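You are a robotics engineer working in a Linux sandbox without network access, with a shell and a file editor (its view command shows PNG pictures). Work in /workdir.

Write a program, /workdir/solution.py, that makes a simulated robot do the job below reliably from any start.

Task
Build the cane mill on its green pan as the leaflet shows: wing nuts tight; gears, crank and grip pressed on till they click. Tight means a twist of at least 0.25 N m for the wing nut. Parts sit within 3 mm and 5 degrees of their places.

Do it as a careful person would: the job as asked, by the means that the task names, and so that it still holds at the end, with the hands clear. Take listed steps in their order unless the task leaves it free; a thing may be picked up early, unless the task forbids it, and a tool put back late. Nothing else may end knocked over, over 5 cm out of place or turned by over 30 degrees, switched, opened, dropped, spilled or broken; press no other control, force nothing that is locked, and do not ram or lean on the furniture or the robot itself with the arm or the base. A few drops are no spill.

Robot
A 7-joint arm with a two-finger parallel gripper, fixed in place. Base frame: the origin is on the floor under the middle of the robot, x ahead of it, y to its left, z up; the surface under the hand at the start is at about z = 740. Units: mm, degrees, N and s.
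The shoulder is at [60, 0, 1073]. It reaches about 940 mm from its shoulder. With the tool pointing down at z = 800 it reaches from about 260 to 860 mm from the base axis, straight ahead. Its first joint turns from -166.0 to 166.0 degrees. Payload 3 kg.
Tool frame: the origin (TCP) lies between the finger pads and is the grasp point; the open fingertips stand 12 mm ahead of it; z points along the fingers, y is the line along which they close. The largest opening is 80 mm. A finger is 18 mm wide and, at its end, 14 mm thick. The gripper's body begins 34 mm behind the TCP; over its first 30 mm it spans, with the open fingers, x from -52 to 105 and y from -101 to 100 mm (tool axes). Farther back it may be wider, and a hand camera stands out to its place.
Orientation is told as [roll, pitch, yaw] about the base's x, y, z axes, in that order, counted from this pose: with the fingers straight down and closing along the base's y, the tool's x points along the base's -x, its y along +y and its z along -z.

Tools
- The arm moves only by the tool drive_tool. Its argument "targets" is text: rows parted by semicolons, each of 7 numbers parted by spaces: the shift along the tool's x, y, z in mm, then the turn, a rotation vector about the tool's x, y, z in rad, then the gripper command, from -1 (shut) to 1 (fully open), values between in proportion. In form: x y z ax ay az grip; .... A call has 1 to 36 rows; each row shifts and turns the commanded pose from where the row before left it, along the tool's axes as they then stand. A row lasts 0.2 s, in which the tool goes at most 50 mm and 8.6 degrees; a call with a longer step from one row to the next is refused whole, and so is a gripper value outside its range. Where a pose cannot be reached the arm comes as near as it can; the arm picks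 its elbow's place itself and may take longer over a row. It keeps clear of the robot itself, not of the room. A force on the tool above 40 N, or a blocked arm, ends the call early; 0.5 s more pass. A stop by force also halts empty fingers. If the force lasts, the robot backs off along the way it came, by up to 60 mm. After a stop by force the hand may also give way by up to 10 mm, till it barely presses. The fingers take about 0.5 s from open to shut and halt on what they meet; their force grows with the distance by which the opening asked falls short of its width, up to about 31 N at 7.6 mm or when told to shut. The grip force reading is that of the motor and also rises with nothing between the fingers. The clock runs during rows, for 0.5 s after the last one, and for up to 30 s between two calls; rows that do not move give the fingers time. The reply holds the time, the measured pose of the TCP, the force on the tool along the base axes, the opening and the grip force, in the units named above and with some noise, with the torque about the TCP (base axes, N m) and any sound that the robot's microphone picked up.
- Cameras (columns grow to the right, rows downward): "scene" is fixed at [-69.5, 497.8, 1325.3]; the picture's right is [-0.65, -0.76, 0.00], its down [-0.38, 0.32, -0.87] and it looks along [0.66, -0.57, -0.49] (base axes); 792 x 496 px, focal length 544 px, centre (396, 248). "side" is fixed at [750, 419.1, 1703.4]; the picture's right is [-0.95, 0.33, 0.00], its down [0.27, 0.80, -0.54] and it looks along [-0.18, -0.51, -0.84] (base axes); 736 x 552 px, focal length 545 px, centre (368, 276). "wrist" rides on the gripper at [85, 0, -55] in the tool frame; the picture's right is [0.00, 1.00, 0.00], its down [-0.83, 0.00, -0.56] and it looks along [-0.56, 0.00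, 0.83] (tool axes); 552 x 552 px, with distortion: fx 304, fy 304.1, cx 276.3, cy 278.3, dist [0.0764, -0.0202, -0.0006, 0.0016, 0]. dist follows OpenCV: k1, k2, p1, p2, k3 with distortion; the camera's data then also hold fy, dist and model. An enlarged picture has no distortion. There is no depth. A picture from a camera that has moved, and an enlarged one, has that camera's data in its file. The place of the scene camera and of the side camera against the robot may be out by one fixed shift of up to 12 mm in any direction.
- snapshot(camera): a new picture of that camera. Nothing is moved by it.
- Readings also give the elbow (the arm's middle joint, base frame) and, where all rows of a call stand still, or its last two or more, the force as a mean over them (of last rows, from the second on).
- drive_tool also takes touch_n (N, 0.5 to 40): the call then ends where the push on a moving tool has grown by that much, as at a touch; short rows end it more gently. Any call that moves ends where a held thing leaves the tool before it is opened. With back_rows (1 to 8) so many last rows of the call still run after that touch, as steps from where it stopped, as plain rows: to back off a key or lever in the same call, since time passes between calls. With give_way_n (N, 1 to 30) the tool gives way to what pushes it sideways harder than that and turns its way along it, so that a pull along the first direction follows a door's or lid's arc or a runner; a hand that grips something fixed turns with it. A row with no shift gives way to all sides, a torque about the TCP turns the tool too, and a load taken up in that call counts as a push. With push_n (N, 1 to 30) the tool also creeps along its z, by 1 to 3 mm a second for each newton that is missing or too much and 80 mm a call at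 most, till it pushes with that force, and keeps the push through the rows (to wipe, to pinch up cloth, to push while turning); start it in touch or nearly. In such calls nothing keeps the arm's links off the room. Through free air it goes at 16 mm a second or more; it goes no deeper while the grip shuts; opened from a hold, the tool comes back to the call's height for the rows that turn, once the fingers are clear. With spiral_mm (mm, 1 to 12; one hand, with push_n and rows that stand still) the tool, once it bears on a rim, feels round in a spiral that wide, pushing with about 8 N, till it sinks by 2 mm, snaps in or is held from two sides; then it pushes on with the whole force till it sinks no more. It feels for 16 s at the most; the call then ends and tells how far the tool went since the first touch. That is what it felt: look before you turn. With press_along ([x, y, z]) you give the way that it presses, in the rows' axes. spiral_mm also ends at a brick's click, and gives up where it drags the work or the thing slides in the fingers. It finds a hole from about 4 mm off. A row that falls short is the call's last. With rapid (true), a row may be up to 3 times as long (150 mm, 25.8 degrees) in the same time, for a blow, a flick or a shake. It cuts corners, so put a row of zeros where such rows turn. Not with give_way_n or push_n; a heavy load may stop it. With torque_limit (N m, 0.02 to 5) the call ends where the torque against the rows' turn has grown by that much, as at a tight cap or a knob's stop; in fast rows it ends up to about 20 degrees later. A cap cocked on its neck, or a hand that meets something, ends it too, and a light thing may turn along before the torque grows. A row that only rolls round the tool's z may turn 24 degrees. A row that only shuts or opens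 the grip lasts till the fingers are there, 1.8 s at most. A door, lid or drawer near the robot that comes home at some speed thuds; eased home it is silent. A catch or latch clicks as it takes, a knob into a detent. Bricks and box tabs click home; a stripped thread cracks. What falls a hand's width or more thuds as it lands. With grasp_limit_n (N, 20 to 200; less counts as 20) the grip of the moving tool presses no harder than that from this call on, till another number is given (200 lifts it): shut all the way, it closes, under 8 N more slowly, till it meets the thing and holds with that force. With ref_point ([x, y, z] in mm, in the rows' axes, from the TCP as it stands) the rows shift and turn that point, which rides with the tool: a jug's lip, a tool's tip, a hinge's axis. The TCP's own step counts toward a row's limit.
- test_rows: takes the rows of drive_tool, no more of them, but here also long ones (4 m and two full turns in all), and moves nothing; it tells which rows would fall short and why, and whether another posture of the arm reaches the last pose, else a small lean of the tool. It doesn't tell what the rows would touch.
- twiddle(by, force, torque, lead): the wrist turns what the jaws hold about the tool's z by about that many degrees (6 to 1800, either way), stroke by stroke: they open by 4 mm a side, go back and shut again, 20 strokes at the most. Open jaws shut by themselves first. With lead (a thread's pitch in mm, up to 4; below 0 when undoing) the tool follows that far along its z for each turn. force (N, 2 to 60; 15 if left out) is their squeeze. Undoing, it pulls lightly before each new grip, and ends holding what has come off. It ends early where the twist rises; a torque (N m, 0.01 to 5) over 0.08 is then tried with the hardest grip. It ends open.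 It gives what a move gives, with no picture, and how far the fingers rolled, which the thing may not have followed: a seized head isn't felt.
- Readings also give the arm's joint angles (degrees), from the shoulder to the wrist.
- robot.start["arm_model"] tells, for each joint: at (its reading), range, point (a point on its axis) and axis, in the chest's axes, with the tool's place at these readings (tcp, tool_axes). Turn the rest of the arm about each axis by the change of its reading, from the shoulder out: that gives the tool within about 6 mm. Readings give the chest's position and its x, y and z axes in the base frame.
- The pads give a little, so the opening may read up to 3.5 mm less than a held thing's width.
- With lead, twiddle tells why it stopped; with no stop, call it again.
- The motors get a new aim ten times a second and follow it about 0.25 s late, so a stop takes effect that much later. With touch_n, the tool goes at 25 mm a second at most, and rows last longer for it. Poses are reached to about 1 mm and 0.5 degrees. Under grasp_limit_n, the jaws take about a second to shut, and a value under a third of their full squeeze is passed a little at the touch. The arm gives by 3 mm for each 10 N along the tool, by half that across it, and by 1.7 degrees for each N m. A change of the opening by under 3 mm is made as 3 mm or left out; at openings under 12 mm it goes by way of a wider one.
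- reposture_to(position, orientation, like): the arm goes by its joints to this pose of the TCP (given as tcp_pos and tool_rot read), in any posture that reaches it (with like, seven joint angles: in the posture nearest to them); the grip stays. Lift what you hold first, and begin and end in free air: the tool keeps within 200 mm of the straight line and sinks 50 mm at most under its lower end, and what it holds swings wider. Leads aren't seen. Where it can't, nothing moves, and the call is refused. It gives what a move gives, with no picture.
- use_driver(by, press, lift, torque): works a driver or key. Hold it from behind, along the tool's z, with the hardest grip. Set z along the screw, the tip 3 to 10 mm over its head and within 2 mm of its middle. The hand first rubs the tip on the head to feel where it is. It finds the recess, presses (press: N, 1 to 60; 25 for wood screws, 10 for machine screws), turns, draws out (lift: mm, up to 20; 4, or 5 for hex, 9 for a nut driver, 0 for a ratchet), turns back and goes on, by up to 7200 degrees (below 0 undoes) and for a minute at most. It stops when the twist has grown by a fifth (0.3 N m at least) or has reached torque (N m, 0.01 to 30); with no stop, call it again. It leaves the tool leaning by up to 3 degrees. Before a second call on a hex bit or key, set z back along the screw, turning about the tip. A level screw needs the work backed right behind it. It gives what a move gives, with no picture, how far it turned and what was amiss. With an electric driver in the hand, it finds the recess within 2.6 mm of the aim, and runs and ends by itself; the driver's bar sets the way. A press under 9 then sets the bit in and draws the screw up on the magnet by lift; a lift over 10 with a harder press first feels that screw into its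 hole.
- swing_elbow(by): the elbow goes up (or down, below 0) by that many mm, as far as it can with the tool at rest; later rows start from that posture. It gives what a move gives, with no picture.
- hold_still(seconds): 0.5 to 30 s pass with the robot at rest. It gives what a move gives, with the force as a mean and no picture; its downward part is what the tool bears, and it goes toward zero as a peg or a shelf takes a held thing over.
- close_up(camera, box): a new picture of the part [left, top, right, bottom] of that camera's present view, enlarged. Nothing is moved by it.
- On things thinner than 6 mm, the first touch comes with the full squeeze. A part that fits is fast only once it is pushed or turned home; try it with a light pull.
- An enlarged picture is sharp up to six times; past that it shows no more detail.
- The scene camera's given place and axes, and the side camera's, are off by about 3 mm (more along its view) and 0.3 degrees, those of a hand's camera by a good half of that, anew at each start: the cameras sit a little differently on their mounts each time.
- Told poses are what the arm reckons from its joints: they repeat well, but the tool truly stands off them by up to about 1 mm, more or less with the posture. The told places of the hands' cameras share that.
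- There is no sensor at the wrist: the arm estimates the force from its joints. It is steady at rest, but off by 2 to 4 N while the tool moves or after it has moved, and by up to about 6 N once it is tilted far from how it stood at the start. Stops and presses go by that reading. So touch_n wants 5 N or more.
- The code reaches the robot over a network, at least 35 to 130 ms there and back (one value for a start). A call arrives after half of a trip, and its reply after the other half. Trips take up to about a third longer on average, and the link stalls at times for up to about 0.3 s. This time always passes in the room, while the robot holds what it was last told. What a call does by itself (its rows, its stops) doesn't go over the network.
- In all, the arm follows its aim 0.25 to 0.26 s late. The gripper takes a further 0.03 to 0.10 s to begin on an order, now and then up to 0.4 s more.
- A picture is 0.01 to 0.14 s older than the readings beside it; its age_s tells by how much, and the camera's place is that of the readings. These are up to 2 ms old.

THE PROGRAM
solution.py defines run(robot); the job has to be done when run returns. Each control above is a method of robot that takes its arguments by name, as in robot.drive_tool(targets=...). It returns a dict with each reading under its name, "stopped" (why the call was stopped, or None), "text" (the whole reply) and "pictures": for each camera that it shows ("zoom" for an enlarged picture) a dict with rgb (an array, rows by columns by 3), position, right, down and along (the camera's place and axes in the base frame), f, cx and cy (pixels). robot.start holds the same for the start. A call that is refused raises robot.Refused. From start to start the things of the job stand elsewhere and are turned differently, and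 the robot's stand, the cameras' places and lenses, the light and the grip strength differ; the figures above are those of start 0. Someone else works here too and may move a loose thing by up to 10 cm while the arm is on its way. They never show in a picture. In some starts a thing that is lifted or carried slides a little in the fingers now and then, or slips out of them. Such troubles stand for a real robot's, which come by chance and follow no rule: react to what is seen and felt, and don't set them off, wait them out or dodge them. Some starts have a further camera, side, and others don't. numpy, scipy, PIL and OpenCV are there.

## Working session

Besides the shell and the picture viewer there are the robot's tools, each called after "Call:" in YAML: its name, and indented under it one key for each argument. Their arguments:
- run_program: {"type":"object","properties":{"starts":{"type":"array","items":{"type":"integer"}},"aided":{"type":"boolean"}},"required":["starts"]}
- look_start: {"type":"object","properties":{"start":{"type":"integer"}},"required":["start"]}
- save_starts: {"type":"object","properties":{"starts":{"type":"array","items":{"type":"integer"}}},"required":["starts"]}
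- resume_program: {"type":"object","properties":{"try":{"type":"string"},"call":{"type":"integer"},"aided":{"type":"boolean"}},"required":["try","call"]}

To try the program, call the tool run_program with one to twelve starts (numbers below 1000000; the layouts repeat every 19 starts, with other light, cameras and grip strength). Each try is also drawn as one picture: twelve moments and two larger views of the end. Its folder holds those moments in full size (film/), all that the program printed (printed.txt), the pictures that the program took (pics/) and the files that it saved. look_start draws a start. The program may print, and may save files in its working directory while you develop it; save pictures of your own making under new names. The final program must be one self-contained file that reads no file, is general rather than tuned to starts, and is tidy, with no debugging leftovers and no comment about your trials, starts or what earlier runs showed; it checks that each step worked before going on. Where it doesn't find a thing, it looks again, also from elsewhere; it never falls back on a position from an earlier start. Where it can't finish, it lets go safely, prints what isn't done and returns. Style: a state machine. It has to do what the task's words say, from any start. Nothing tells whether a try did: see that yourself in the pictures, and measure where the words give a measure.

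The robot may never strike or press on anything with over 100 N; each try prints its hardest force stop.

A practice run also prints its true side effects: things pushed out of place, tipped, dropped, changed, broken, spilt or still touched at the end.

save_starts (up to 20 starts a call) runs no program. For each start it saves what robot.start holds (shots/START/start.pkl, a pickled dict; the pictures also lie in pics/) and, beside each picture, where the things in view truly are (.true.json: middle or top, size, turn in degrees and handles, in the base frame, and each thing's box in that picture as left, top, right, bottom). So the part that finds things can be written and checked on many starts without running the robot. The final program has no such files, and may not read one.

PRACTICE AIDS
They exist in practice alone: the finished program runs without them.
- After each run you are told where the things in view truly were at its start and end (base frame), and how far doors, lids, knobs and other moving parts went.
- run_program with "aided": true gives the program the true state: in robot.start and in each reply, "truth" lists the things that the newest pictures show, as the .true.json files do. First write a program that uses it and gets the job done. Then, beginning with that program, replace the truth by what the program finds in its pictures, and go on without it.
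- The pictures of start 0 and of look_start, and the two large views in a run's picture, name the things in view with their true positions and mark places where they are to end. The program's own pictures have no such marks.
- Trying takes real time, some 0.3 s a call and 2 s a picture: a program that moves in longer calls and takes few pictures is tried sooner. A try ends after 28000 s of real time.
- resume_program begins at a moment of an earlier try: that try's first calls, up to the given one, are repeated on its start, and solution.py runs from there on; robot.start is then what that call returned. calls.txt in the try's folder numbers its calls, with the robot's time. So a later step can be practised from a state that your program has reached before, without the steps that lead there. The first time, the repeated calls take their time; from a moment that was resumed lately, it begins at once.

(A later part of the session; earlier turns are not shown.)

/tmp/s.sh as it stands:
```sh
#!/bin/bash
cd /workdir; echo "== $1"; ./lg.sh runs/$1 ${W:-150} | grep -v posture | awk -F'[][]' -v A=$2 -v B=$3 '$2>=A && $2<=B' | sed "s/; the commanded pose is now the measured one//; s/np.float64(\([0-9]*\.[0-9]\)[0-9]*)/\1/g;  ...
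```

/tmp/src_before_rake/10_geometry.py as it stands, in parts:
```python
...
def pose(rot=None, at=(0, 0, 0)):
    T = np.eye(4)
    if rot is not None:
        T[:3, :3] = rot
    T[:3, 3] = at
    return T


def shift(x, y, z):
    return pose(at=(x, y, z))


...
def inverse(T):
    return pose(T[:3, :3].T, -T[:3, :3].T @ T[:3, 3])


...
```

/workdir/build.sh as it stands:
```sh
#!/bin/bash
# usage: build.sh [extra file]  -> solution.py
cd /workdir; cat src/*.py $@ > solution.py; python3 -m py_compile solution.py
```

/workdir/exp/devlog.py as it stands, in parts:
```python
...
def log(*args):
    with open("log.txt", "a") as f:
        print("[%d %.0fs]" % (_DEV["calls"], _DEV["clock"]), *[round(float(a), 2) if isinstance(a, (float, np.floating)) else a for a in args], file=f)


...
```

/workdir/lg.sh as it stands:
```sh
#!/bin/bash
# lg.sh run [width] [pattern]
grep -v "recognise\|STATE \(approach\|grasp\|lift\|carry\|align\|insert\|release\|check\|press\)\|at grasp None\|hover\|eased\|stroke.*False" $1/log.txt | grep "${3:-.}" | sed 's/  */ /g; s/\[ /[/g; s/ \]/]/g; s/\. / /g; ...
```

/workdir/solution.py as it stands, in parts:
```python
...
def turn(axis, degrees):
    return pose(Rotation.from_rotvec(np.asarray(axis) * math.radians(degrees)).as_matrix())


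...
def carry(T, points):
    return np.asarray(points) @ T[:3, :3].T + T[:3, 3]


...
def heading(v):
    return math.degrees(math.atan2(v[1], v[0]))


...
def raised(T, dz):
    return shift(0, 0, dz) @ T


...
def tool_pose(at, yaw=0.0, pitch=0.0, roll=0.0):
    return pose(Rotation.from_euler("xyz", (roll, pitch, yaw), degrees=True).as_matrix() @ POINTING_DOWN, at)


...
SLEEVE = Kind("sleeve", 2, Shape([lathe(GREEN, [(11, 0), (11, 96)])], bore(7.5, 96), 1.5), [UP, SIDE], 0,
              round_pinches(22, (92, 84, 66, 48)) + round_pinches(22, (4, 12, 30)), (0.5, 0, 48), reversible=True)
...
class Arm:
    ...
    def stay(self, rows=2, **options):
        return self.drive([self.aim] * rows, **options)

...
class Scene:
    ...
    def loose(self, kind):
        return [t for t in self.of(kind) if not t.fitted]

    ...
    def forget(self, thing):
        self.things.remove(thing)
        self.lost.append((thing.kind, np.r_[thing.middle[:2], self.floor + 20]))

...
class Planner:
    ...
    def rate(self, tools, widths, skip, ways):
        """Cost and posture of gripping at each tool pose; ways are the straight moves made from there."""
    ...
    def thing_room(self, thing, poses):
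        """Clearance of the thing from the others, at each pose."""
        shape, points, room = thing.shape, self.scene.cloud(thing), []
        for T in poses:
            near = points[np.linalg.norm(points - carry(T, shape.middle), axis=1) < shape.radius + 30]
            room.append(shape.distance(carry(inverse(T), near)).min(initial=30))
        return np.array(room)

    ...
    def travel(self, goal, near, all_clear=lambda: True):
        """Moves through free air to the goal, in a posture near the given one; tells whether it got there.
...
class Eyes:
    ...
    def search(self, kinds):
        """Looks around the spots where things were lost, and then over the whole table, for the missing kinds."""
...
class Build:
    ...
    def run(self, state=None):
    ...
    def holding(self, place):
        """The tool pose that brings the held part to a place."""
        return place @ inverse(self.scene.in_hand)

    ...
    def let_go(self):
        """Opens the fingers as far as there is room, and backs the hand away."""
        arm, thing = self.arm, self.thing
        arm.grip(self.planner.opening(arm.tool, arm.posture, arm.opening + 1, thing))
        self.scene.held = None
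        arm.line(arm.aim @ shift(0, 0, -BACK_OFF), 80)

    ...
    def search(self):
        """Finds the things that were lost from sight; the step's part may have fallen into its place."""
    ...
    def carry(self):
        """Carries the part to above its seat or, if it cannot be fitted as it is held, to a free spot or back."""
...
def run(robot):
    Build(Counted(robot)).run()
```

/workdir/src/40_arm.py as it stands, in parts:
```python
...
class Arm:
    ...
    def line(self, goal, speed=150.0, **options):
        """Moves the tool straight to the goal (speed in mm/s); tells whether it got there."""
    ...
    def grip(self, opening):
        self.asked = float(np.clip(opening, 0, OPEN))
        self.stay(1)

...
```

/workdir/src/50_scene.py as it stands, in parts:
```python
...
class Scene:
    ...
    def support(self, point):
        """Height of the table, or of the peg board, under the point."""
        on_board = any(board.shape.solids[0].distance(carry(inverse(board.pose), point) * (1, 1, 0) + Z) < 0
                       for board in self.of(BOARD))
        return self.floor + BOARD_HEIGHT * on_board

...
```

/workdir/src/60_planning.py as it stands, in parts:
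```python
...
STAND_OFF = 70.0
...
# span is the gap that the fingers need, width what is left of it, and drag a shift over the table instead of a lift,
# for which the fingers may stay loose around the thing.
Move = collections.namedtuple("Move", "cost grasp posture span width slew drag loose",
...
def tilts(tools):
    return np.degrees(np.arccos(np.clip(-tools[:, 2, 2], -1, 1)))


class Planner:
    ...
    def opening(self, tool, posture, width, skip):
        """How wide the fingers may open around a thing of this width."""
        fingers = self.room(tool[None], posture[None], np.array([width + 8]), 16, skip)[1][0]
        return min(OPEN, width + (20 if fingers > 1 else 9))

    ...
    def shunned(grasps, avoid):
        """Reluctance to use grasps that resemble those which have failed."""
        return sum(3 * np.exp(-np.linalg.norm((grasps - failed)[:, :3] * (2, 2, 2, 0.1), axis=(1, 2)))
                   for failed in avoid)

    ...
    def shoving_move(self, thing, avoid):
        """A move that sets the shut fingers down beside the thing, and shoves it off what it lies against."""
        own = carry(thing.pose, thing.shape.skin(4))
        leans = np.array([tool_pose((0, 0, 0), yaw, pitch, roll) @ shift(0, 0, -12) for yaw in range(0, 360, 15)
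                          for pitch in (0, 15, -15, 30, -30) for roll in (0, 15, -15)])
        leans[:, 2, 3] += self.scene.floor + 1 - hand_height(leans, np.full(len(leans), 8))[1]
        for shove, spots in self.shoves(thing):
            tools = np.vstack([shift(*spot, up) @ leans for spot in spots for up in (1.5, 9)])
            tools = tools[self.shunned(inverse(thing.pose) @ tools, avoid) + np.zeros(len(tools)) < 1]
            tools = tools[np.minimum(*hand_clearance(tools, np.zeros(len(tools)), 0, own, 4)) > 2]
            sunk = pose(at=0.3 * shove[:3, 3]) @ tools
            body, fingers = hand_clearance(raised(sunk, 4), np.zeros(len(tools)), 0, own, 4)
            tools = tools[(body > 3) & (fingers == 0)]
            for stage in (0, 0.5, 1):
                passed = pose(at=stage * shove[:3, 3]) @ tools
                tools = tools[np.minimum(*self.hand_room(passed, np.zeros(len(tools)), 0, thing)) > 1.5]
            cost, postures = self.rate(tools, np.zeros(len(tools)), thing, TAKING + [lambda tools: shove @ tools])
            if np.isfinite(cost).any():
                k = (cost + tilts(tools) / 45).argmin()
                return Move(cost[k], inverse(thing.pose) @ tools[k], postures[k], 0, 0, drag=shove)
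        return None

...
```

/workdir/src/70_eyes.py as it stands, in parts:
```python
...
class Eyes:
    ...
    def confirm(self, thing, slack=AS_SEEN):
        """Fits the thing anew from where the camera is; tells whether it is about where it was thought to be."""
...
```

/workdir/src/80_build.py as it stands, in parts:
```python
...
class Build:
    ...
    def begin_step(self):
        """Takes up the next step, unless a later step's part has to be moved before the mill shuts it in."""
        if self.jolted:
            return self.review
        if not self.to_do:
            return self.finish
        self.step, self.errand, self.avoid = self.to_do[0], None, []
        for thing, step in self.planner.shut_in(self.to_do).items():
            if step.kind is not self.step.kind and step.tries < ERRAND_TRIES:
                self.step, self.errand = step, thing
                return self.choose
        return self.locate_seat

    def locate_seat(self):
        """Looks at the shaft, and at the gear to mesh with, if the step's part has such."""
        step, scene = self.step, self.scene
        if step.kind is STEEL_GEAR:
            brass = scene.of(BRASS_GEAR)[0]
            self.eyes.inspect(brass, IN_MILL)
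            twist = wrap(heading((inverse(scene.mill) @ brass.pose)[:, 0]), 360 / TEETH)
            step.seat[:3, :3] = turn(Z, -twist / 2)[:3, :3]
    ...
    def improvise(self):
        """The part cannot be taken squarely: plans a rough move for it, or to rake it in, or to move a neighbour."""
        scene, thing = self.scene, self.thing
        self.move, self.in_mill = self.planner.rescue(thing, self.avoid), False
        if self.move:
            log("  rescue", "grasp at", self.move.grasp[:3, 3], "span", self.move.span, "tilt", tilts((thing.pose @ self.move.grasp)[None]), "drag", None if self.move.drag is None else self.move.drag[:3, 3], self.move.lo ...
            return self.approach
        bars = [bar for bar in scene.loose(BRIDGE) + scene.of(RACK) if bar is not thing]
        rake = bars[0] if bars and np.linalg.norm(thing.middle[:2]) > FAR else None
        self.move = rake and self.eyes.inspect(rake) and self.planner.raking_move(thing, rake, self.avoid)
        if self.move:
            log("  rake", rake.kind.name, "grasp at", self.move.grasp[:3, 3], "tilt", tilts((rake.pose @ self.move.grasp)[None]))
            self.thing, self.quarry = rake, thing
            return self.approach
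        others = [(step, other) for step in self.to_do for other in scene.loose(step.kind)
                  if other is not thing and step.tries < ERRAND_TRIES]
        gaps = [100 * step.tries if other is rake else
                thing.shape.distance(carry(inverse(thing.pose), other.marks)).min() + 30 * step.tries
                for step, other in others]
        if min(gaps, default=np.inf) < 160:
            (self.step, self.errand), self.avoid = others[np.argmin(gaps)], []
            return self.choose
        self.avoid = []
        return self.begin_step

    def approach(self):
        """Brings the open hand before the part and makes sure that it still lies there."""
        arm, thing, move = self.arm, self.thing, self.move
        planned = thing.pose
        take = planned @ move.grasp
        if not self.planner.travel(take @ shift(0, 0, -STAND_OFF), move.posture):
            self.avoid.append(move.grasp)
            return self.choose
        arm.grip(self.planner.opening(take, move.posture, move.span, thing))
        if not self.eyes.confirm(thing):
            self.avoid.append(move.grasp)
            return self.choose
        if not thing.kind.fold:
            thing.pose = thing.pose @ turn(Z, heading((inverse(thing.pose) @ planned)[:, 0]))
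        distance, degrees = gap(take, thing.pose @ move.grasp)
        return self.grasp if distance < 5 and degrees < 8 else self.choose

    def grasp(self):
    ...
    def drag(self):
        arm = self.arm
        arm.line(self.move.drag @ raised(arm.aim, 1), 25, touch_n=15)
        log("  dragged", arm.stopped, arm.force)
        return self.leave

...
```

```bash
cd /workdir; python3 - <<'E'
p='src/80_build.py'; s=open(p).read()
s=s.replace('''        """The part cannot be taken squarely: plans a rough move for it, or to rake it in, or to move a neighbour."""''',
'''        """The part cannot be taken squarely: plans a rough move, or to rake it in, move a neighbour or shove it."""''')
s=s.replace('''            return self.choose
        self.avoid = []
        return self.begin_step

    def approach(self):
        """Brings the open hand before the part and makes sure that it still lies there."""''','''            return self.choose
        self.move = scene.support(thing.middle) == scene.floor and self.planner.shoving_move(thing, self.avoid)
        if self.move:
            log("  shove", "from", self.move.grasp[:3, 3], "tilt", tilts((thing.pose @ self.move.grasp)[None]), "by", self.move.drag[:3, 3])
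            return self.approach
        self.avoid = []
        return self.begin_step

    def approach(self):
        """Brings the hand before the part and makes sure that it still lies there."""''')
s=s.replace('''        arm.grip(self.planner.opening(take, move.posture, move.span, thing))
        if not self.eyes.confirm(thing):''','''        arm.grip(self.planner.opening(take, move.posture, move.span, thing) if move.span else 0)
        if not self.eyes.confirm(thing):''')
s=s.replace('''        return self.grasp if distance < 5 and degrees < 8 else self.choose
''','''        if distance > 5 or degrees > 8:
            return self.choose
        return self.grasp if move.span else self.shove

    def shove(self):
        """Sets the shut fingers down beside the part, and shoves it along slowly."""
        arm, thing, move = self.arm, self.thing, self.move
        start = thing.pose @ move.grasp
        if arm.line(start, 20, touch_n=9):
            arm.line(move.drag @ start, 12, touch_n=15)
            thing.pose = pose(at=(arm.tool - start)[:3, 3] * (1, 1, 0)) @ thing.pose
        log("  shoved", arm.stopped, arm.force, (arm.tool - start)[:3, 3])
        self.avoid.append(move.grasp)
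        arm.line(arm.aim @ shift(0, 0, -STAND_OFF), 60)
        return self.choose
''')
open(p,'w').write(s)
p='src/60_planning.py'; s=open(p).read()
s=s.replace('''# for which the fingers may stay loose around the thing.''','''# for which the fingers may stay loose around the thing or, with no span, stay shut behind it.''')
s=s.replace('''        return sum(3 * np.exp(-np.linalg.norm((grasps - failed)[:, :3] * (2, 2, 2, 0.1), axis=(1, 2)))
                   for failed in avoid)''','''        return sum((3 * np.exp(-np.linalg.norm((grasps - failed)[:, :3] * (2, 2, 2, 0.1), axis=(1, 2)))
                    for failed in avoid), np.zeros(len(grasps)))''')
s=s.replace("self.shunned(inverse(thing.pose) @ tools, avoid) + np.zeros(len(tools)) < 1","self.shunned(inverse(thing.pose) @ tools, avoid) < 1")
open(p,'w').write(s)
E
cat resume.sh exp/devlog.py exp/full.py; ls exp; cat src/70_eyes.py
```

```text
#!/bin/bash
# usage: resume.sh states/file.pkl [extra.py]: builds a solution that goes on from that state
cd /workdir
python3 - "$1" > /tmp/resume_tail.py <<'P'
import sys,base64,zlib
print("\n\n_STATE=%r\ndef run(robot):\n    import zlib,base64\n    b,s=restore(Counted(robot),_pickle.loads(zlib.decompress(base64.b64decode(_STATE))))\n    (globals().get('experiment') or Build.run)(b,s)"%base64.b64encode(zlib.compress(open(sys.argv[1],'rb').read())))
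P
./build.sh exp/devlog.py $2 /tmp/resume_tail.py


import pickle as _pickle, time as _time
np.set_printoptions(precision=1, suppress=True, linewidth=200)
_DEV = {"calls": 0, "clock": 0.0, "truth": None}


def log(*args):
    with open("log.txt", "a") as f:
        print("[%d %.0fs]" % (_DEV["calls"], _DEV["clock"]), *[round(float(a), 2) if isinstance(a, (float, np.floating)) else a for a in args], file=f)


class Counted:
    def __init__(self, robot):
        self._robot, self.start, self.Refused = robot, robot.start, robot.Refused

    def __getattr__(self, name):
        def call(**kw):
            _DEV["calls"] += 1
            try:
                r = getattr(self._robot, name)(**kw)
            except self.Refused as e:
                _DEV["calls"] -= 1
                log("REFUSED", name, str(e)[:200], np.round(kw.get("position", [])), np.round(kw.get("like", [])))
                raise
            _DEV["clock"] = r.get("clock", _DEV["clock"])
            _DEV["truth"] = r.get("truth", _DEV["truth"])
            if name == "close_up" and "truth" in r:
                with open("truth.pkl", "ab") as f:
                    _pickle.dump((_DEV["calls"], r["truth"]), f)
            with open("replies.txt", "a") as f:
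                print("==", _DEV["calls"], name, {k: v for k, v in kw.items() if k != "targets"}, len(kw.get("targets", "").split(";")), "\n", r["text"], file=f)
            return r
        return call


def checkpoint(b, state):
    import os
    os.makedirs("states", exist_ok=True)
    ix = {id(t): i for i, t in enumerate(b.scene.things)}
    skip = ("arm", "scene", "planner", "eyes", "steps", "thing", "move", "step", "errand", "quarry")
    d = dict(state=state.__name__, things=[(t.kind.name, {k: v for k, v in vars(t).items() if k not in ("kind", "shape", "picture")}) for t in b.scene.things],
             scene={k: v for k, v in vars(b.scene).items() if k not in ("things", "held", "lost")}, held=ix.get(id(b.scene.held)),
             lost=[(k.name, p) for k, p in b.scene.lost], thing=ix.get(id(b.thing)), errand=ix.get(id(b.errand)), quarry=ix.get(id(b.quarry)), step=b.steps.index(b.step) if b.step else None,
             steps=[(ix.get(id(s.thing)), s.tries, s.detours, s.seat) for s in b.steps], move=tuple(b.move) if b.move else None,
             build={k: v for k, v in vars(b).items() if k not in skip}, tint=b.eyes.tint, calls=_DEV["calls"],
             arm={k: v for k, v in vars(b.arm).items() if k not in ("robot", "kinematics", "lens", "reply")},
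             reply={k: v for k, v in b.arm.reply.items() if k != "pictures"},
             lens={**b.arm.lens, "rgb": np.zeros((b.arm.lens["rgb"].shape[0], 1, 3), np.uint8)}, kin=vars(b.arm.kinematics))
    _pickle.dump(d, open("states/%04d_%s.pkl" % (_DEV["calls"], state.__name__), "wb"))
    if _DEV.get("stop") == state.__name__:
        raise _Stop


class _Stop(Exception):
    pass


def restore(robot, d):
    kinds = {k.name: k for k in KINDS + [LEAFLET]}
    arm = Arm.__new__(Arm); vars(arm).update(d["arm"]); arm.robot, arm.lens, arm.reply = robot, d["lens"], d["reply"]
    arm.kinematics = Kinematics.__new__(Kinematics); vars(arm.kinematics).update(d["kin"])
    real = globals()["Arm"]; globals()["Arm"] = lambda robot: arm
    b = Build(robot); globals()["Arm"] = real
    for name, v in d["things"]:
        t = Thing(kinds[name], v["pose"]); vars(t).update(v); b.scene.things.append(t)
    vars(b.scene).update(d["scene"]); vars(b).update(d["build"]); b.eyes.tint = d["tint"]
    thing = lambda i: None if i is None else b.scene.things[i]
    b.scene.held, b.thing, b.scene.lost = thing(d["held"]), thing(d["thing"]), [(kinds[k], p) for k, p in d.get("lost", [])]
    for s, v in zip(b.steps, d.get("steps", [])):
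        s.thing, s.tries, s.detours, s.seat = thing(v[0]), *v[1:]
    b.errand, b.quarry = thing(d.get("errand")), thing(d.get("quarry"))
    b.step = b.steps[d["step"]] if d.get("step") is not None else next(iter(b.to_do), None)
    m = d["move"]
    b.move = None if not m else Move(*m) if len(m) > 4 else Move(m[0], m[1], m[3], m[2], m[2])
    _DEV["calls"] = d["calls"]
    return b, getattr(b, d["state"], None)


def run(robot):
    Build(Counted(robot)).run()
anew.py
devlog.py
e1.py
e2.py
e3.py
full.py
survey.py
x1.py


# ---------------------------------------------------------------- looking

FOUND = 0.45
CLEARLY = 0.62
SURELY = 0.8
AS_SEEN = (20, 20, 1, 1, 1, 20)
ON_ANY_LEVEL = (1e3, 1e3, 5, 0.3, 0.3, 1e3)
IN_MILL = (4, 4, 3, 2, 2, 6)
ON_THREAD = (2, 2, 3, 1, 1, 20)
IN_FINGERS = (4, 1, 4, 0.8, 6, 4)
SIX_WAYS = np.vstack([np.eye(3), -np.eye(3)])


def better(found, other):
    """Of two fits, each a pose and its agreement, the other one only if it is clearly better."""
    return other if other[1] > found[1] + 0.04 else found


class Eyes:
    """Finds things with the hand's camera and keeps the scene up to date."""

    def __init__(self, arm, scene, planner):
        self.arm, self.scene, self.planner = arm, scene, planner
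        self.tint, self.doubts = None, []

    def sighting(self, picture, skip=None):
        if not self.scene.of(BASE):
            self.tint = commonest_tint(picture)
        return Sighting(picture, self.tint, self.scene.in_the_way(picture, skip))

    def fit(self, shape, T, pictures, slack, reaches, skip=None, **more):
        return fit(shape, T, pictures, slack, reaches, lambda p: self.scene.in_the_way(p, skip), **more)

    def view(self, targets, distance, **wishes):
        """Takes the camera to where it sees the targets; tells whether it got there."""
        place = self.planner.viewpoint(np.reshape(targets, (-1, 3)), distance, **wishes)
        return place is not None and self.planner.travel(*place)

    def station(self, azimuth, radius, height, pitch):
        """Takes the camera high over the table, looking away from the robot; tells whether it got there."""
        eye = carry(turn(Z, azimuth), (radius, 0, self.scene.floor + height))
        tool = tool_pose((0, 0, 0), azimuth, pitch)
        tool = pose(at=eye - (tool @ self.arm.mount)[:3, 3]) @ tool
        postures, strain = self.arm.kinematics.solve(tool)
        return np.isfinite(strain[0]) and self.planner.travel(tool, postures[0])

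    def scan(self, kinds=KINDS, sure=0.58):
        """Looks at all that is in view: forgets loose things that have left, and adds those that are missing."""
        scene, picture = self.scene, self.arm.photo()
        for thing in [t for t in scene.things if not t.fitted and t is not scene.held]:
            if self.has_left(thing, picture):
                log("  left", thing.kind.name, thing.middle)
                scene.forget(thing)
        sighting = self.sighting(picture)
        outline = sighting.table_outline()
        if outline is None:
            return
        fixed = [np.argwhere(picture.silhouette(t.shape, t.pose))[:, None, ::-1] for t in scene.things if t.fitted]
        within = np.zeros(picture.rgb.shape[:2], np.uint8)
        within = cv2.fillConvexPoly(within, cv2.convexHull(np.vstack([outline] + fixed).astype(np.int32)), 1) > 0
        corners = picture.ground(outline[:, 0], scene.floor)[:, :2]
        scene.extend_table(corners[np.linalg.norm(corners, axis=1) < 1300])
        for colour in (GREEN, RED, PALE, BRASS, GREY):
            tried = np.zeros_like(within)
            while wanted := [kind for kind in scene.missing() if kind.colour == colour and kind in kinds]:
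                patches = sighting.patches(colour, within & ~tried)
                if not patches:
                    break
                spot = picture.ground(patches[0].mean(0), scene.floor + 40)
                near = np.linalg.norm(spot[:2]) < 1100 and scene.on_table(spot) > 20
                thing = near and self.recognise(sighting, patches[0], wanted, sure)
                if thing:
                    scene.things.append(thing)
                    sighting.cover(thing.shape, thing.pose)
                else:
                    tried[patches[0][:, 1], patches[0][:, 0]] = True
                    self.doubts += [(colour, picture.ground(patches[0].mean(0), scene.floor + 15))] * int(near)

    def settle_doubts(self):
        """Looks from nearby at the patches that were not recognised, as long as things of their colour are missing."""
        doubts, seen = self.doubts, []
        for colour, spot in sorted(doubts, key=lambda doubt: np.linalg.norm(doubt[1][:2])):
            if self.scene.unexplained(colour, spot) and all(np.linalg.norm(spot - other) > 50 for other in seen):
                seen.append(spot)
                log("  doubt", colour, spot)
                self.doubts = []
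                if self.view(spot, 260 + max(k.shape.radius for k in self.scene.missing() if k.colour == colour)):
                    self.scan(sure=FOUND)
                for still in [p for c, p in self.doubts if c == colour and np.linalg.norm(p - spot) < 70][:1]:
                    self.puzzle_out(colour, still)
        self.doubts = []

    def stray(self, picture, colour, skip=None):
        return Stray(picture, self.tint, self.scene.in_the_way(picture, skip), self.scene.floor, colour)

    def puzzle_out(self, colour, spot):
        """Finds, from several sides, a missing part of the colour that leans or lies on something near the spot."""
        scene, strays, looks = self.scene, [], []
        kinds = [kind for kind in scene.missing() if kind.colour == colour and kind.pinches]
        if not kinds or not scene.unexplained(colour, spot):
            return
        around = SIX_WAYS * (max(kind.shape.radius for kind in kinds) + 30)
        while len(strays) < 3 and len(looks) < len(strays) + 2 and self.view(spot + around / 8, 280, unlike=looks):
            stray = self.stray(self.arm.photo(spot + around), colour)
            looks.append(stray.picture.camera[:3, 2])
            if stray.pick(spot):
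                strays.append(stray)
                spot = meeting_point(strays) if len(strays) > 1 else stray.spot(stray.patch)
        if len(strays) < 2:
            return
        pictures = [stray.picture for stray in strays]
        T, edges, kind = max(((*self.fit_freely(kind.shape, likely_poses(kind, strays, 120), pictures), kind)
                              for kind in kinds), key=lambda found: found[1])
        log("  puzzled", kind.name, edges, carry(T, kind.shape.middle), angle(T[:3, 2], Z), len(strays), spot)
        if edges > FOUND + 0.05:
            scene.things.append(Thing(kind, T))

    def fit_freely(self, shape, guesses, pictures, skip=None):
        """The best fit, of any lean and at any height above the table, that the guesses lead to."""
        fits = [(T, 0.0) for T in guesses]
        for keep, reaches in ((24, (max(5, shape.radius / 8),)), (8, (4, 2.5)), (1, (2.5, 1.5, 1.2))):
            fits = [self.fit(shape, T, pictures, FREE, reaches, skip) for T, _ in fits]
            lowest = self.scene.floor - 2 * reaches[-1]
            fits = [(T, edges * (carry(T, shape.corners)[:, 2].min() > lowest)) for T, edges in fits]
            fits = sorted(fits, key=lambda found: -found[1])[:keep]
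        return fits[0]

    def scrutinise(self, thing):
        """Fits a loose thing from three sides, as it may lean or lie otherwise than it seemed; tells if it fits."""
        kind, pictures = thing.kind, []
        while len(pictures) < 3 and self.view(thing.marks, 190 + thing.shape.radius, skip=thing,
                                              unlike=[picture.camera[:3, 2] for picture in pictures]):
            pictures.append(self.arm.photo(np.vstack([thing.corners + 20 * way for way in SIX_WAYS])))
        if len(pictures) < 2:
            return False
        leans = [turn(axis, lean) for axis in (X, Y, unit(X + Y), unit(X - Y)) for lean in (-24, -12, 12, 24)]
        guesses = [raised(about(thing.middle, lean) @ thing.pose, up) for lean in leans + [UP] for up in (0, 8, 18)]
        best = self.fit(thing.shape, thing.pose, pictures, AS_SEEN, (5, 2.5, 1.2), thing)
        log("  scrutinising", kind.name, best[1])
        best = better(best, self.fit_freely(thing.shape, guesses, pictures, thing))
        log("  leaning", best[1], gap(best[0], thing.pose))
        if best[1] < CLEARLY + 0.08:
            strays = [self.stray(picture, kind.colour, thing) for picture in pictures]
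            strays = [stray for stray in strays if stray.pick(thing.middle)]
            foot = shift(*thing.middle[:2], self.scene.floor)
            guesses = [foot @ turn(Z, yaw) @ rest for rest in kind.rests for yaw in kind.yaws(rest)]
            guesses += likely_poses(kind, strays, 120) if len(strays) > 1 else []
            best = better(best, self.fit_freely(thing.shape, guesses, pictures, thing))
        log("  scrutinised", kind.name, best[1], gap(best[0], thing.pose))
        if best[1] > FOUND:
            thing.pose = best[0]
        return best[1] > FOUND

    def rummage(self, spot, kinds):
        """Looks from three sides for missing parts that lie on or against known things around the spot."""
        scene, looks, seen = self.scene, [], []
        while len(looks) < 3 and set(kinds) & set(scene.missing()) and self.view(spot, 400, unlike=looks):
            picture = self.arm.photo(spot + 200 * np.array([X, Y, -X, -Y]))
            looks.append(picture.camera[:3, 2])
            for colour in {kind.colour for kind in scene.missing() if kind in kinds}:
                stray = self.stray(picture, colour)
                spots = [p for p in map(stray.spot, stray.found)
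                         if scene.on_table(p) > 20 and np.linalg.norm(p - spot) < 260]
                for near in spots[:3]:
                    if all(np.linalg.norm(near - other) > 30 for other in seen):
                        seen.append(near)
                        log("  stray", colour, near)
                        self.puzzle_out(colour, near)

    def has_left(self, thing, picture):
        """Whether the picture shows bare table where the thing was."""
        if not picture.shows(picture.project(thing.middle), 30):
            return False
        sighting = self.sighting(picture, thing)
        inside = picture.silhouette(thing.shape, thing.pose, thing.kind.colour) > 0
        seen = inside & ~sighting.covered
        if seen.sum() < max(60, 0.5 * inside.sum()):
            return False
        if np.mean(sighting.labels[seen] == TABLE) < (0.6 if thing.kind.colour == GREY else 0.3):
            return False
        return self.fit(thing.shape, thing.pose, [picture], ON_TABLE, (5, 2.5), thing)[1] < 0.35
< truncated lines 281-292 >
...lse ON_TABLE
            T, edges = self.fit(kind.shape, T, [close], slack, (reach, reach / 2 + 0.5, 1.7))
            return edges + 0.5 * detail.match(kind, T) - 0.08 * (T[2, 2] < -0.5), edges, kind, T

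        def best(found):
            return max(found, key=lambda f: f[0])

        def turned(kind, T, yaw):
            return about(carry(T, kind.shape.solids[0].corners.mean(0)), turn(Z, yaw)) @ T

        found = [judge(kind, T, max(5.0, kind.shape.radius / 12)) for kind, T in guesses]
        _, _, kind, T = best(found)
        for yaws in ((0, 8, -8), (180,)):
            others = [judge(kind, turned(kind, T, yaw), 4) for yaw in yaws]
            found += others + [judge(kind, near, 2.5) for near in nudged(best(others)[3], 3)]
        if 0.6 < best(found)[0] and best(found)[1] < CLEARLY + 0.08:
            found += [judge(kind, near, 3) for kind, T in guesses if kind is best(found)[2]
                      for yaw in (-3.5, 0, 3.5) for near in nudged(turned(kind, T, yaw), 3)]
        merit, edges, kind, T = best(found)
        shown = detail.share(kind.shape.solids[0], T)
        log("  recognise", kind.name, merit, edges, carry(T, kind.shape.middle).round(), shown)
        sure = 0.3 if kind is BASE else sure
        whole = shown > ((0.75 if edges > SURELY else 0.9) if kind.shape.radius > 100 else 0.4 if edges > 0.7 else 0.7)
        if edges < sure - 0.05 or merit < sure + 0.35 or not whole:
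            return None
        thing = Thing(kind, T)
        thing.picture = close
        return thing

    def search(self, kinds):
        """Looks around the spots where things were lost, and then over the whole table, for the missing kinds."""
        scene, ahead = self.scene, heading(self.scene.mill[:, 1])

        def missing():
            return [kind for kind in scene.missing() if kind in kinds]

        while scene.lost:
            kind, spot = scene.lost.pop()
            if kind in scene.missing() and self.view(spot, 420):
                self.scan()
                self.settle_doubts()
                if scene.near_mill(spot):
                    self.rummage(spot, [kind])
        for azimuths, radius, pitch in (((0, -44, 44, -22, 22), 380, 12), ((-70, 70, -35, 35, 0), 420, 30)):
            for azimuth in azimuths:
                if missing() and self.station(ahead + azimuth, radius, 470, pitch):
                    self.scan()
            self.settle_doubts()
        for holder in scene.of(BOARD) + scene.of(RACK) + scene.of(BASE):
            self.rummage(holder.middle, kinds)

    def find_base(self):
        """Seeks the mill's base and sets it by its bushings, studs and screws; tells whether it was found."""
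        self.scan([BASE])
        for base in self.scene.of(BASE):
            guesses = [base.pose @ shift(x, y, 0) for x in range(-18, 19, 6) for y in (-6, 0, 6)]
            base.pose, edges = max((self.fit(BASE_EDGES, T, [base.picture], ON_ANY_LEVEL, (4, 2), base)
                                    for T in guesses), key=lambda f: f[1])
            log("  base", edges, base.pose[:3, 3])
            if edges < FOUND - 0.05:
                self.scene.things.remove(base)
        return bool(self.scene.of(BASE))

    def find_leaflet(self, ahead):
        """Seeks the leaflet, which faces the robot, by its drawings; tells whether it was found."""
        shape, picture = LEAFLET.shape, self.arm.photo()
        sighting = self.sighting(picture)
        ink = np.isin(sighting.labels, (RED, PALE, GREEN, BRASS)) & ~sighting.covered
        ink = cv2.GaussianBlur(ink.astype(np.float32), (0, 0), 1.5)
        drawings, points = Shape(shape.solids[2:]), shape.solids[0].skin(12)
        away = drawings.distance(points)
        inked, blank = points[away < 2][::4], points[away > 9][::18]
        points = np.vstack([inked, blank])
        weights = np.r_[np.full(len(inked), 1 / len(inked)), np.full(len(blank), -1.5 / len(blank))]
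        feet = [(x, y, self.scene.floor) for x in range(600, 1200, 8) for y in range(-448, 449, 8)]
        feet = carry(turn(Z, ahead), feet)
        facings = [turn(Z, ahead - 90 + yaw) for yaw in range(-36, 37, 4)]
        scores = np.array([cv2.remap(ink, picture.project(feet[:, None] + carry(facing, points)).astype(np.float32),
                                     None, cv2.INTER_NEAREST) @ weights for facing in facings])
        found = []
        for _ in range(5):
            spot = feet[scores.max(0).argmax()]
            near = np.linalg.norm(feet - spot, axis=1) < 50
            for i in np.argsort(-scores[:, near].max(1))[:4]:
                T = pose(at=feet[near][scores[i, near].argmax()]) @ facings[i]
                found.append(self.fit(shape, T, [picture], ON_TABLE, (10, 5, 3)))
            scores[:, near] = -1
        T, edges = max(found, key=lambda f: f[1])
        log("  leaflet", edges, T[:3, 3], heading(T[:, 0]), np.round([f[1] for f in found], 2).max(), np.median([f[1] for f in found]))
        if edges > 0.25:
            self.scene.things.append(Thing(LEAFLET, T))
            self.scene.things[-1].picture = picture
            self.scene.extend_table(self.scene.things[-1].corners)
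        return edges > 0.25

    def calibrate(self):
        """Views the base from several sides to learn how the camera sits on the hand; tells how well that fits."""
        base, pictures = self.scene.of(BASE)[0], []
        targets = carry(base.pose, [(x, y, 50) for x in (-70, 70) for y in (-70, 20)])
        frame = carry(base.pose, [(x, y, z) for x in (-150, 150) for y, z in ((-95, 30), (20, 150))])
        for distance, toward in ((230, (0, 0.3, -1)), (260, (0.7, 0, -1)), (420, (0, 0.1, -1)),
                                 (260, (-0.7, 0, -1)), (250, (0, 0.9, -1))):
            if self.view(targets, distance, toward=base.pose[:3, :3] @ toward, skip=base):
                pictures.append(self.arm.photo(frame))
        if len(pictures) < 3:
            return 0.0
        T, correction = base.pose, self.arm.correction
        prior = 1 / np.array([1e3, 1e3, 1e3, 0.002, 0.002, 1e3, 2, 2, 3, 0.005, 0.005, 0.005]) ** 2
        for reach in (5, 3, 2, 1.5, 1.5):
            traces = [Trace(p, BASE_EDGES, T, reach, self.scene.in_the_way(p, base), 800) for p in pictures]
            for width in reach * np.array([0.6, 0.4, 0.3]):
                H = np.diag(prior)
                g = prior * np.r_[0, 0, 0, np.cross(Z, T[:3, 2]), unscrew(correction)]
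                for trace in traces:
                    error, weight = trace.misfit(T, width)
                    push, points, camera = trace.gradient(T), carry(T, trace.points), trace.picture.camera
                    J = np.hstack([push, np.cross(points - T[:3, 3], push), -push @ camera[:3, :3],
                                   -np.cross(points - camera[:3, 3], push) @ camera[:3, :3]])
                    weight = weight * 60 / (len(weight) + 60)
                    H, g = H + J.T @ (J * weight[:, None]), g + J.T @ (error * weight)
                step = -np.linalg.solve(H, g)
                T, correction = about(T[:3, 3], screw(step[:6])) @ T, correction @ screw(step[6:])
                for picture in pictures:
                    picture.camera = picture.told @ correction
        base.pose, self.arm.correction = pose(turn(Z, heading(T[:, 0]))[:3, :3], T[:3, 3]), correction
        self.relevel(T[2, 3])
        return agreement(traces, T)

    def relevel(self, floor):
        """Fits the things again in the pictures they were found in, now that camera and table are better known."""
        rise, self.scene.floor = floor - self.scene.floor, floor
        for thing in self.scene.things:
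            if thing.picture and thing.kind is not BASE:
                picture = thing.picture
                pixel = picture.project(thing.middle)
                picture.camera = picture.told @ self.arm.correction
                T = pose(at=picture.ground(pixel, thing.middle[2] + rise) - thing.middle) @ thing.pose
                thing.pose = self.fit(thing.shape, T, [picture], ON_TABLE, (3, 1.5), thing)[0]

    def best_fit(self, thing, guesses, picture, slack, reaches, **more):
        """The best fit of the thing from the guesses, tried in order until one fits clearly."""
        best = thing.pose, 0.0
        for guess in guesses:
            T, edges = self.fit(thing.shape, guess, [picture], slack, reaches, thing, **more)
            if edges > best[1] + 0.02:
                best = T, edges
            if best[1] > CLEARLY:
                break
        return best

    def fit_lengthwise(self, thing, T, edges, picture):
        """A better fit, if there is one, along a long thing that lies flat, since its long edges fit anywhere."""
        shape = thing.shape
        length, along = shape.size.max(), T[:3, shape.size.argmax()]
        if length < 1.9 * np.median(shape.size) or abs(along[2]) > 0.5:
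            return T, edges

        def merit(found):
            return found[1] - 0.08 * (found[0][2, 2] < -0.5)

        ways_up = [T] + [T @ about(shape.middle, turn(X, 180))] * bool(thing.kind is BRIDGE and T[2, 2] < -0.5)
        span = min(110, 0.6 * length) // 6 * 6
        rough = [self.fit(shape, pose(at=s * along) @ way, [picture], AS_SEEN, (3.5,), thing)
                 for way in ways_up for s in np.arange(-span, span + 1, 6)]
        best = max((self.fit(shape, guess, [picture], AS_SEEN, (2.5, 1.2), thing)
                    for guess, _ in sorted(rough, key=merit)[-4:]), key=merit)
        return best if merit(best) > merit((T, edges)) + 0.04 else (T, edges)

    def confirm(self, thing, slack=AS_SEEN):
        """Fits the thing anew from where the camera is; tells whether it is about where it was thought to be."""
        picture = self.arm.photo(np.vstack([thing.corners + offset for offset in (8, -8)]))
        known = thing.pose
        afloat = thing.corners[:, 2].min() - self.scene.support(thing.middle)
        if thing.kind is SLEEVE and abs(known[2, 2]) > 0.995 and afloat < 20:
            known = raised(known, -afloat)
        guesses = [known] + [known @ turn(Z, spin) for spin in (11, -11) if thing.kind.fold == TEETH]
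        guesses += nudged(known, 8) + nudged(known, 16) if slack is AS_SEEN else [raised(known, 4), raised(known, 9)]
        T, edges = self.best_fit(thing, guesses, picture, slack, (5, 2.5, 1.2))
        if edges < CLEARLY:
            guesses = [T] + nudged(known, 3, range(0, 360, 45)) + nudged(T, 3) + nudged(T, 5.5)
            T, edges = self.best_fit(thing, guesses, picture, slack, (2.5, 1.2))
        if slack is AS_SEEN and edges > 0.3 and (edges < SURELY or T[2, 2] < -0.5):
            T, edges = self.fit_lengthwise(thing, T, edges, picture)
        log("  confirm", thing.kind.name, edges, 0, carry(T, thing.shape.middle) - thing.middle, gap(T, thing.pose)[1])
        if edges > FOUND:
            thing.pose = self.right_way_round(T, picture) if thing.kind is STRAINER else T
            thing.clear = edges > CLEARLY + 0.05
        return edges > FOUND

    @staticmethod
    def right_way_round(T, picture):
        """The strainer's pose, turned over if the end in view shows holes where it should not, or lacks them."""
        middle = STRAINER.shape.middle
        facing = unit(picture.eye - carry(T, middle)) @ T[:3, 2]
        disc = np.mgrid[-12:12:48j, -12:12:48j, 0:1].T[0] + 2 * middle * (facing > 0)
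        pixels = picture.project(carry(T, disc)).astype(np.float32)
        if abs(facing) < 0.8 or not picture.shows(pixels).all():
            return T
        light = np.log(cv2.remap(picture.tones[..., 0], pixels, None, cv2.INTER_LINEAR) + 10)
        holes = np.std(light - cv2.GaussianBlur(light, (0, 0), 4)) > 0.05
        log("  holes", np.std(light - cv2.GaussianBlur(light, (0, 0), 4)), facing)
        return T if holes == (facing > 0) else T @ about(middle, turn(X, 180))

    def inspect(self, thing, slack=AS_SEEN):
        """Confirms the thing from a good viewpoint, or else from a second one."""
        looks = []
        for _ in range(2):
            if self.view(thing.marks, 170 + thing.shape.radius, unlike=looks, skip=thing):
                if self.confirm(thing, slack):
                    return True
                looks.append((self.arm.tool @ self.arm.mount)[:3, 2])
        return False

    def check_held(self):
        """Measures how the held thing sits in the fingers; tells how well its edges agree."""
        scene, tool = self.scene, self.arm.tool
        thing = scene.held
        thing.pose = T = tool @ scene.in_hand
        picture = self.arm.photo(np.vstack([thing.corners, thing.corners - 10 * Z]))
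        pads, closing = carry(tool, PAD_MIDDLE * Z), tool[:3, 1]
        across = unit(np.cross(closing, T[:3, 2] + 0.05 * tool[:3, 2]))
        axes = np.column_stack([across, closing, np.cross(across, closing)])

        def fitted(guess, reaches):
            return self.fit(thing.shape, guess, [picture], IN_FINGERS, reaches, thing, pivot=pads, axes=axes)

        def fitted_near(T, changes):
            rough = [fitted(pose(at=axes @ (x, 0, z)) @ about(pads, turn(closing, droop)) @ T @ turn(Z, spin), (2.5,))
                     for x, z, droop, spin in itertools.product(*changes)]
            return [fitted(guess, (2, 1.2)) for guess, _ in sorted(rough, key=lambda f: -f[1])[:6]]

        def shown(T):
            return len(Trace(picture, thing.shape, T, 1, scene.in_the_way(picture, thing)).index)

        def merit(found):
            T, edges = found
            slid = np.linalg.norm(carry(T @ inverse(thing.pose), pads) - pads)
            surprise = (gap(T, thing.pose)[1] + slid) / math.sqrt(thing.kind.weight)
            return edges * min(1, shown(T) / expected) - 0.0015 * surprise

        expected = 0.6 * shown(T) + 1
        T, edges = fitted(T, (4, 2.5, 1.2))
        spins = (0, 11, -11) if thing.kind.fold == TEETH else (0,)
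        for enough, *changes in ((0.8, (-4, 0, 4), (-5, 0, 5), range(-18, 19, 6), spins),
                                 (0.66, (-8, 0, 8), range(-24, 25, 8), range(-100, 101, 10), (0,)),
                                 (0.8, (-2, 0, 2), (-2, 0, 2), range(-6, 7, 3), (0,))):
            if edges < enough:
                found = max(fitted_near(T, changes), key=merit)
                T, edges = found if merit(found) > merit((T, edges)) + 0.02 else (T, edges)
        log("  held", edges, carry(T, thing.shape.middle) - thing.middle, unscrew(inverse(thing.pose) @ T)[3:] * 57.3)
        if edges > 0.35:
            thing.pose, scene.in_hand = T, inverse(tool) @ T
        return edges

    def held_as_before(self):
        """Whether the held thing has stayed about where it was in the fingers."""
        scene, before = self.scene, self.scene.in_hand
        self.check_held()
        moved = carry(scene.in_hand, scene.held.shape.box) - carry(before, scene.held.shape.box)
        log("  swung", np.linalg.norm(moved, axis=1).max())
        return np.linalg.norm(moved, axis=1).max() < TRAVEL_ROOM / 2
```

```bash
cd /workdir; ./resume.sh runs/053_start180/states/0203_improvise.pkl; python3 -m py_compile solution.py && echo ok
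```

```text
ok
```

Call:
resume_program:
  try: "053_start180"
  call: 203
  aided: true

```text
start 180: the program ran to its end; ended at 1304 s after 671 calls; force stops 0; side effects: none; picture: runs/054_start180/film.png
truly, at the start (base frame, mm): side roller middle [756.0, 462.0, 767.0], turned -83.0 degrees; side roller middle [727.0, 81.0, 810.0], turned -57.0 degrees; drive roller middle [766.0, 329.0, 822.0], turned -7.0 degrees; spacer sleeve middle [536.0, 395.0, 796.0], turned -98.0 degrees; spacer sleeve middle [525.0, 315.0, 796.0], turned -98.0 degrees; mill bridge middle [643.0, -384.0, 750.0], turned -88.0 degrees; juice strainer middle [327.0, 90.0, 756.0], turned 18.0 degrees; wing nut middle [357.0, 342.0, 751.0], turned -140.0 degrees; wing nut middle [436.0, 291.0, 751.0], turned -153.0 degrees; brass gear middle [426.0, -274.0, 754.0], turned 85.0 degrees; steel gear middle [696.0, -97.0, 752.0], turned 100.0 degrees; steel gear middle [400.0, -389.0, 752.0], turned 64.0 degrees; mill crank middle [286.0, -115.0, 752.0], turned -108.0 degrees; crank grip middle [761.0, -297.0, 754.0], turned -168.0 degrees; peg board middle [530.0, 355.0, 754.0], turned -98.0 degrees
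truly, at the end (base frame, mm): side roller middle [582.0, 56.0, 852.0], turned 148.0 degrees; side roller middle [582.0, -56.0, 852.0], turned 129.0 degrees; drive roller middle [582.0, 0.0, 865.0], turned 142.0 degrees; spacer sleeve middle [582.0, -125.0, 828.0], turned 95.0 degrees; spacer sleeve middle [581.0, 125.0, 828.0], turned -174.0 degrees; mill bridge middle [582.0, 0.0, 886.0], turned 90.0 degrees; juice strainer middle [511.0, 1.0, 786.0], turned -8.0 degrees; wing nut middle [582.0, 125.0, 907.0], turned 96.0 degrees; wing nut middle [582.0, -125.0, 907.0], turned -132.0 degrees; brass gear middle [583.0, 0.0, 911.0], turned 10.0 degrees; steel gear middle [582.0, -56.0, 910.0], turned -156.0 degrees; steel gear middle [583.0, 56.0, 910.0], turned 7.0 degrees; mill crank middle [582.0, -54.0, 947.0], turned -90.0 degrees; crank grip middle [582.0, -111.0, 967.0], turned -32.0 degrees
The sleeve slipped from the fingers.
Looking again for: sleeve
The wing nut slipped from the fingers.
Looking again for: wing nut
The crank slipped from the fingers.
Looking again for: crank
The crank slipped from the fingers.
Looking again for: crank
Done.
```

```bash
cd /workdir; W=170 /tmp/s.sh 054_start180 200 250 | head -40; ls runs/053_start189/states | grep -n -E "carry|lift" | head -40; grep -n "STATE carry" runs/053_start189/log.txt | head -20; grep -n "STATE carry" runs/053_start184/log.txt | head -20;  grep -n "STATE carry" runs/053_start188/log.txt | head -20
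```

```text
== 054_start180
[203] improvise side roller
[203] rescue grasp at [-2.5 -1.4 132.9] span 30.17 tilt [32.9] drag [-29.9 2.2 0] True
[207] confirm side roller 0.88 0 [-0.4 -1.4 -0.1] 0.18
[212] width 31.6 12 0.0 [1.6 0.2 -2.3]
[212] drag side roller
[213] dragged None [2.5 0.2 -0.7]
[213] leave side roller
[215] watch side roller
[218] confirm side roller 0.87 0 [14.5 2.2 0.5] 2.5
[218] watched True None 90.0 [90.04]
[218] choose side roller
[220] confirm side roller 0.87 0 [0 -0.2 0.2] 0.02
[221] move 8.06 True grasp at [-2.8 -0.8 126.8] w 12 tilt [22.1] at [794.8 -20.8 768.8]
[225] confirm side roller 0.88 0 [-0.5 -0.8 0] 0.19
[229] width 11.5 12 28.1 [1.6 -0.4 -1.5]
[231] held 0.89 [-0.1 -0.3 -0.3] [0.3 -0.2 -0.2]
[237] held 0.85 [-0.1 0 -0.3] [0.1 -0.1 0.2]
[237] swung 0.54
[238] carried True True tilt [74.6] 11.5 None
[239] held 0.88 [0.1 0.1 0] [0 0 0.2]
[244] held 0.89 [-1 -0.4 0.3] [-0.5 0.9 -0.7]
[244] inserted stopped in row 6: 1.57 0.32 0.77 [3.3 1.3 -1.8] [-0.2 0.5 -0.3] []
[247] confirm side roller 0.84 0 [-1.7 0 -0.3] 1.25
[247] check True 1.5 -0.3 0.17 False
[247] begin_step side roller
[247] locate_seat sleeve
[247] choose sleeve
8:0065_lift.pkl
9:0067_carry.pkl
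19:0094_lift.pkl
20:0096_carry.pkl
30:0123_lift.pkl
31:0125_carry.pkl
41:0151_lift.pkl
42:0153_carry.pkl
52:0181_lift.pkl
53:0183_carry.pkl
63:0209_lift.pkl
64:0211_carry.pkl
74:0236_lift.pkl
75:0238_carry.pkl
85:0268_lift.pkl
86:0270_carry.pkl
98:0378_lift.pkl
99:0380_carry.pkl
111:0488_lift.pkl
112:0490_carry.pkl
123:0523_lift.pkl
124:0525_carry.pkl
135:0556_lift.pkl
136:0558_carry.pkl
147:0587_lift.pkl
148:0589_carry.pkl
155:0612_lift.pkl
156:0614_carry.pkl
167:0646_lift.pkl
168:0648_carry.pkl
49:[67 129s] STATE carry strainer
75:[96 168s] STATE carry drive roller
100:[125 212s] STATE carry side roller
126:[153 258s] STATE carry side roller
154:[183 314s] STATE carry sleeve
180:[211 359s] STATE carry sleeve
206:[238 399s] STATE carry bridge
232:[270 450s] STATE carry wing nut
276:[380 614s] STATE carry wing nut
321:[490 782s] STATE carry brass gear
355:[525 834s] STATE carry steel gear
387:[558 891s] STATE carry steel gear
418:[589 937s] STATE carry crank
441:[614 971s] STATE carry crank
475:[648 1019s] STATE carry grip
46:[61 97s] STATE carry strainer
72:[87 128s] STATE carry drive roller
96:[110 165s] STATE carry side roller
119:[135 210s] STATE carry side roller
146:[161 244s] STATE carry side roller
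173:[191 300s] STATE carry sleeve
197:[215 333s] STATE carry sleeve
224:[244 378s] STATE carry bridge
250:[275 422s] STATE carry wing nut
254:[281 432s] STATE carry wing nut
296:[387 586s] STATE carry wing nut
342:[497 765s] STATE carry brass gear
375:[533 818s] STATE carry steel gear
409:[571 874s] STATE carry steel gear
441:[602 930s] STATE carry crank
476:[636 994s] STATE carry grip
498:[659 1018s] STATE carry grip
47:[63 94s] STATE carry strainer
77:[95 144s] STATE carry drive roller
103:[121 182s] STATE carry side roller
130:[152 234s] STATE carry side roller
152:[176 275s] STATE carry side roller
180:[205 319s] STATE carry sleeve
206:[233 357s] STATE carry sleeve
233:[263 407s] STATE carry bridge
260:[293 447s] STATE carry wing nut
303:[404 612s] STATE carry wing nut
350:[515 783s] STATE carry brass gear
383:[550 832s] STATE carry steel gear
416:[585 879s] STATE carry steel gear
448:[618 938s] STATE carry crank
471:[641 966s] STATE carry crank
504:[673 1006s] STATE carry grip
526:[699 1040s] STATE carry grip
```

```bash
cd /workdir; cat > exp/lodge.py <<'E'


def experiment(b, state):
    """practice only: puts the held part against a side of the mill, then lets the program deal with it"""
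    arm, scene, P, t = b.arm, b.scene, b.planner, b.thing
    wall = {'front': shift(WALL_X, -99.5, 0), 'back': shift(WALL_X, 54.8, 0) @ turn(Z, 180)}[WALL]
    F = scene.mill @ wall          # y points into the wall
    yaw = heading(F[:, 0])

    def go(tools, width):
        tools = np.array(tools)
        cost, postures = P.rate(tools, np.full(len(tools), width), t, [lambda x: raised(x, 60)])
        k = cost.argmin(); log("  EXP", cost[k], tools[k][:3, 3])
        assert np.isfinite(cost[k]) and P.travel(raised(tools[k], 60), postures[k])
        return tools[k]

    def fingers(x, y, z):
        return [tool_pose(carry(F, (x, y, z)), yaw + a, p) for a in (90, -90) for p in (0, 12, -12)]

    upright = t.kind.rests[0]
    tool = go([b.holding(F @ shift(-50 * (t.kind is SLEEVE), -34, 1) @ turn(Z, a) @ upright @ flip) for a in (0, 180, 20, -20, 90, -90) for flip in t.kind.flips
               if (F @ upright @ flip)[2, 2] * t.pose[2, 2] > 0], arm.opening)
    arm.line(tool, 30, touch_n=8)
    t.pose = arm.tool @ scene.in_hand
    b.let_go(); arm.line(raised(arm.aim, 30)); arm.grip(0)
    if t.kind is SLEEVE:
        tool = go(fingers(-85, -34, 92), 0)
        arm.line(tool, 50); arm.line(pose(at=F[:3, 0] * 30) @ tool, 20); arm.line(raised(arm.aim, 60))
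        scene.forget(t); b.eyes.search([t.kind])
        t = min(scene.loose(t.kind), key=lambda o: np.linalg.norm(o.middle - F[:3, 3]))
    x, y, _ = carry(inverse(F), t.middle); log("  EXP lies", x, y, t.pose[:3, 2])
    tool = go(fingers(x, y - 38, 15), 0)
    arm.line(tool, 40); arm.line(pose(at=F[:3, 1] * (-y + 38 - 9 - 21.5)) @ tool, 8, touch_n=8); arm.stay(10)
    arm.line(raised(arm.aim, 70), 30); arm.grip(40)
    scene.forget(t); b.eyes.search([t.kind])
    t = min(scene.loose(t.kind), key=lambda o: np.linalg.norm(o.middle - F[:3, 3]))
    log("  EXP lodged", carry(inverse(F), t.middle), P.thing_room(t, t.pose[None]))
    b.steps = b.steps[:b.steps.index(b.step) + 1]
    b.run(b.choose)
E
(echo; echo "WALL, WALL_X = 'front', -60"; cat exp/lodge.py) > /tmp/lx.py; ./resume.sh runs/053_start189/states/0211_carry.pkl /tmp/lx.py; python3 -m py_compile solution.py && echo ok
```

```text
ok
```

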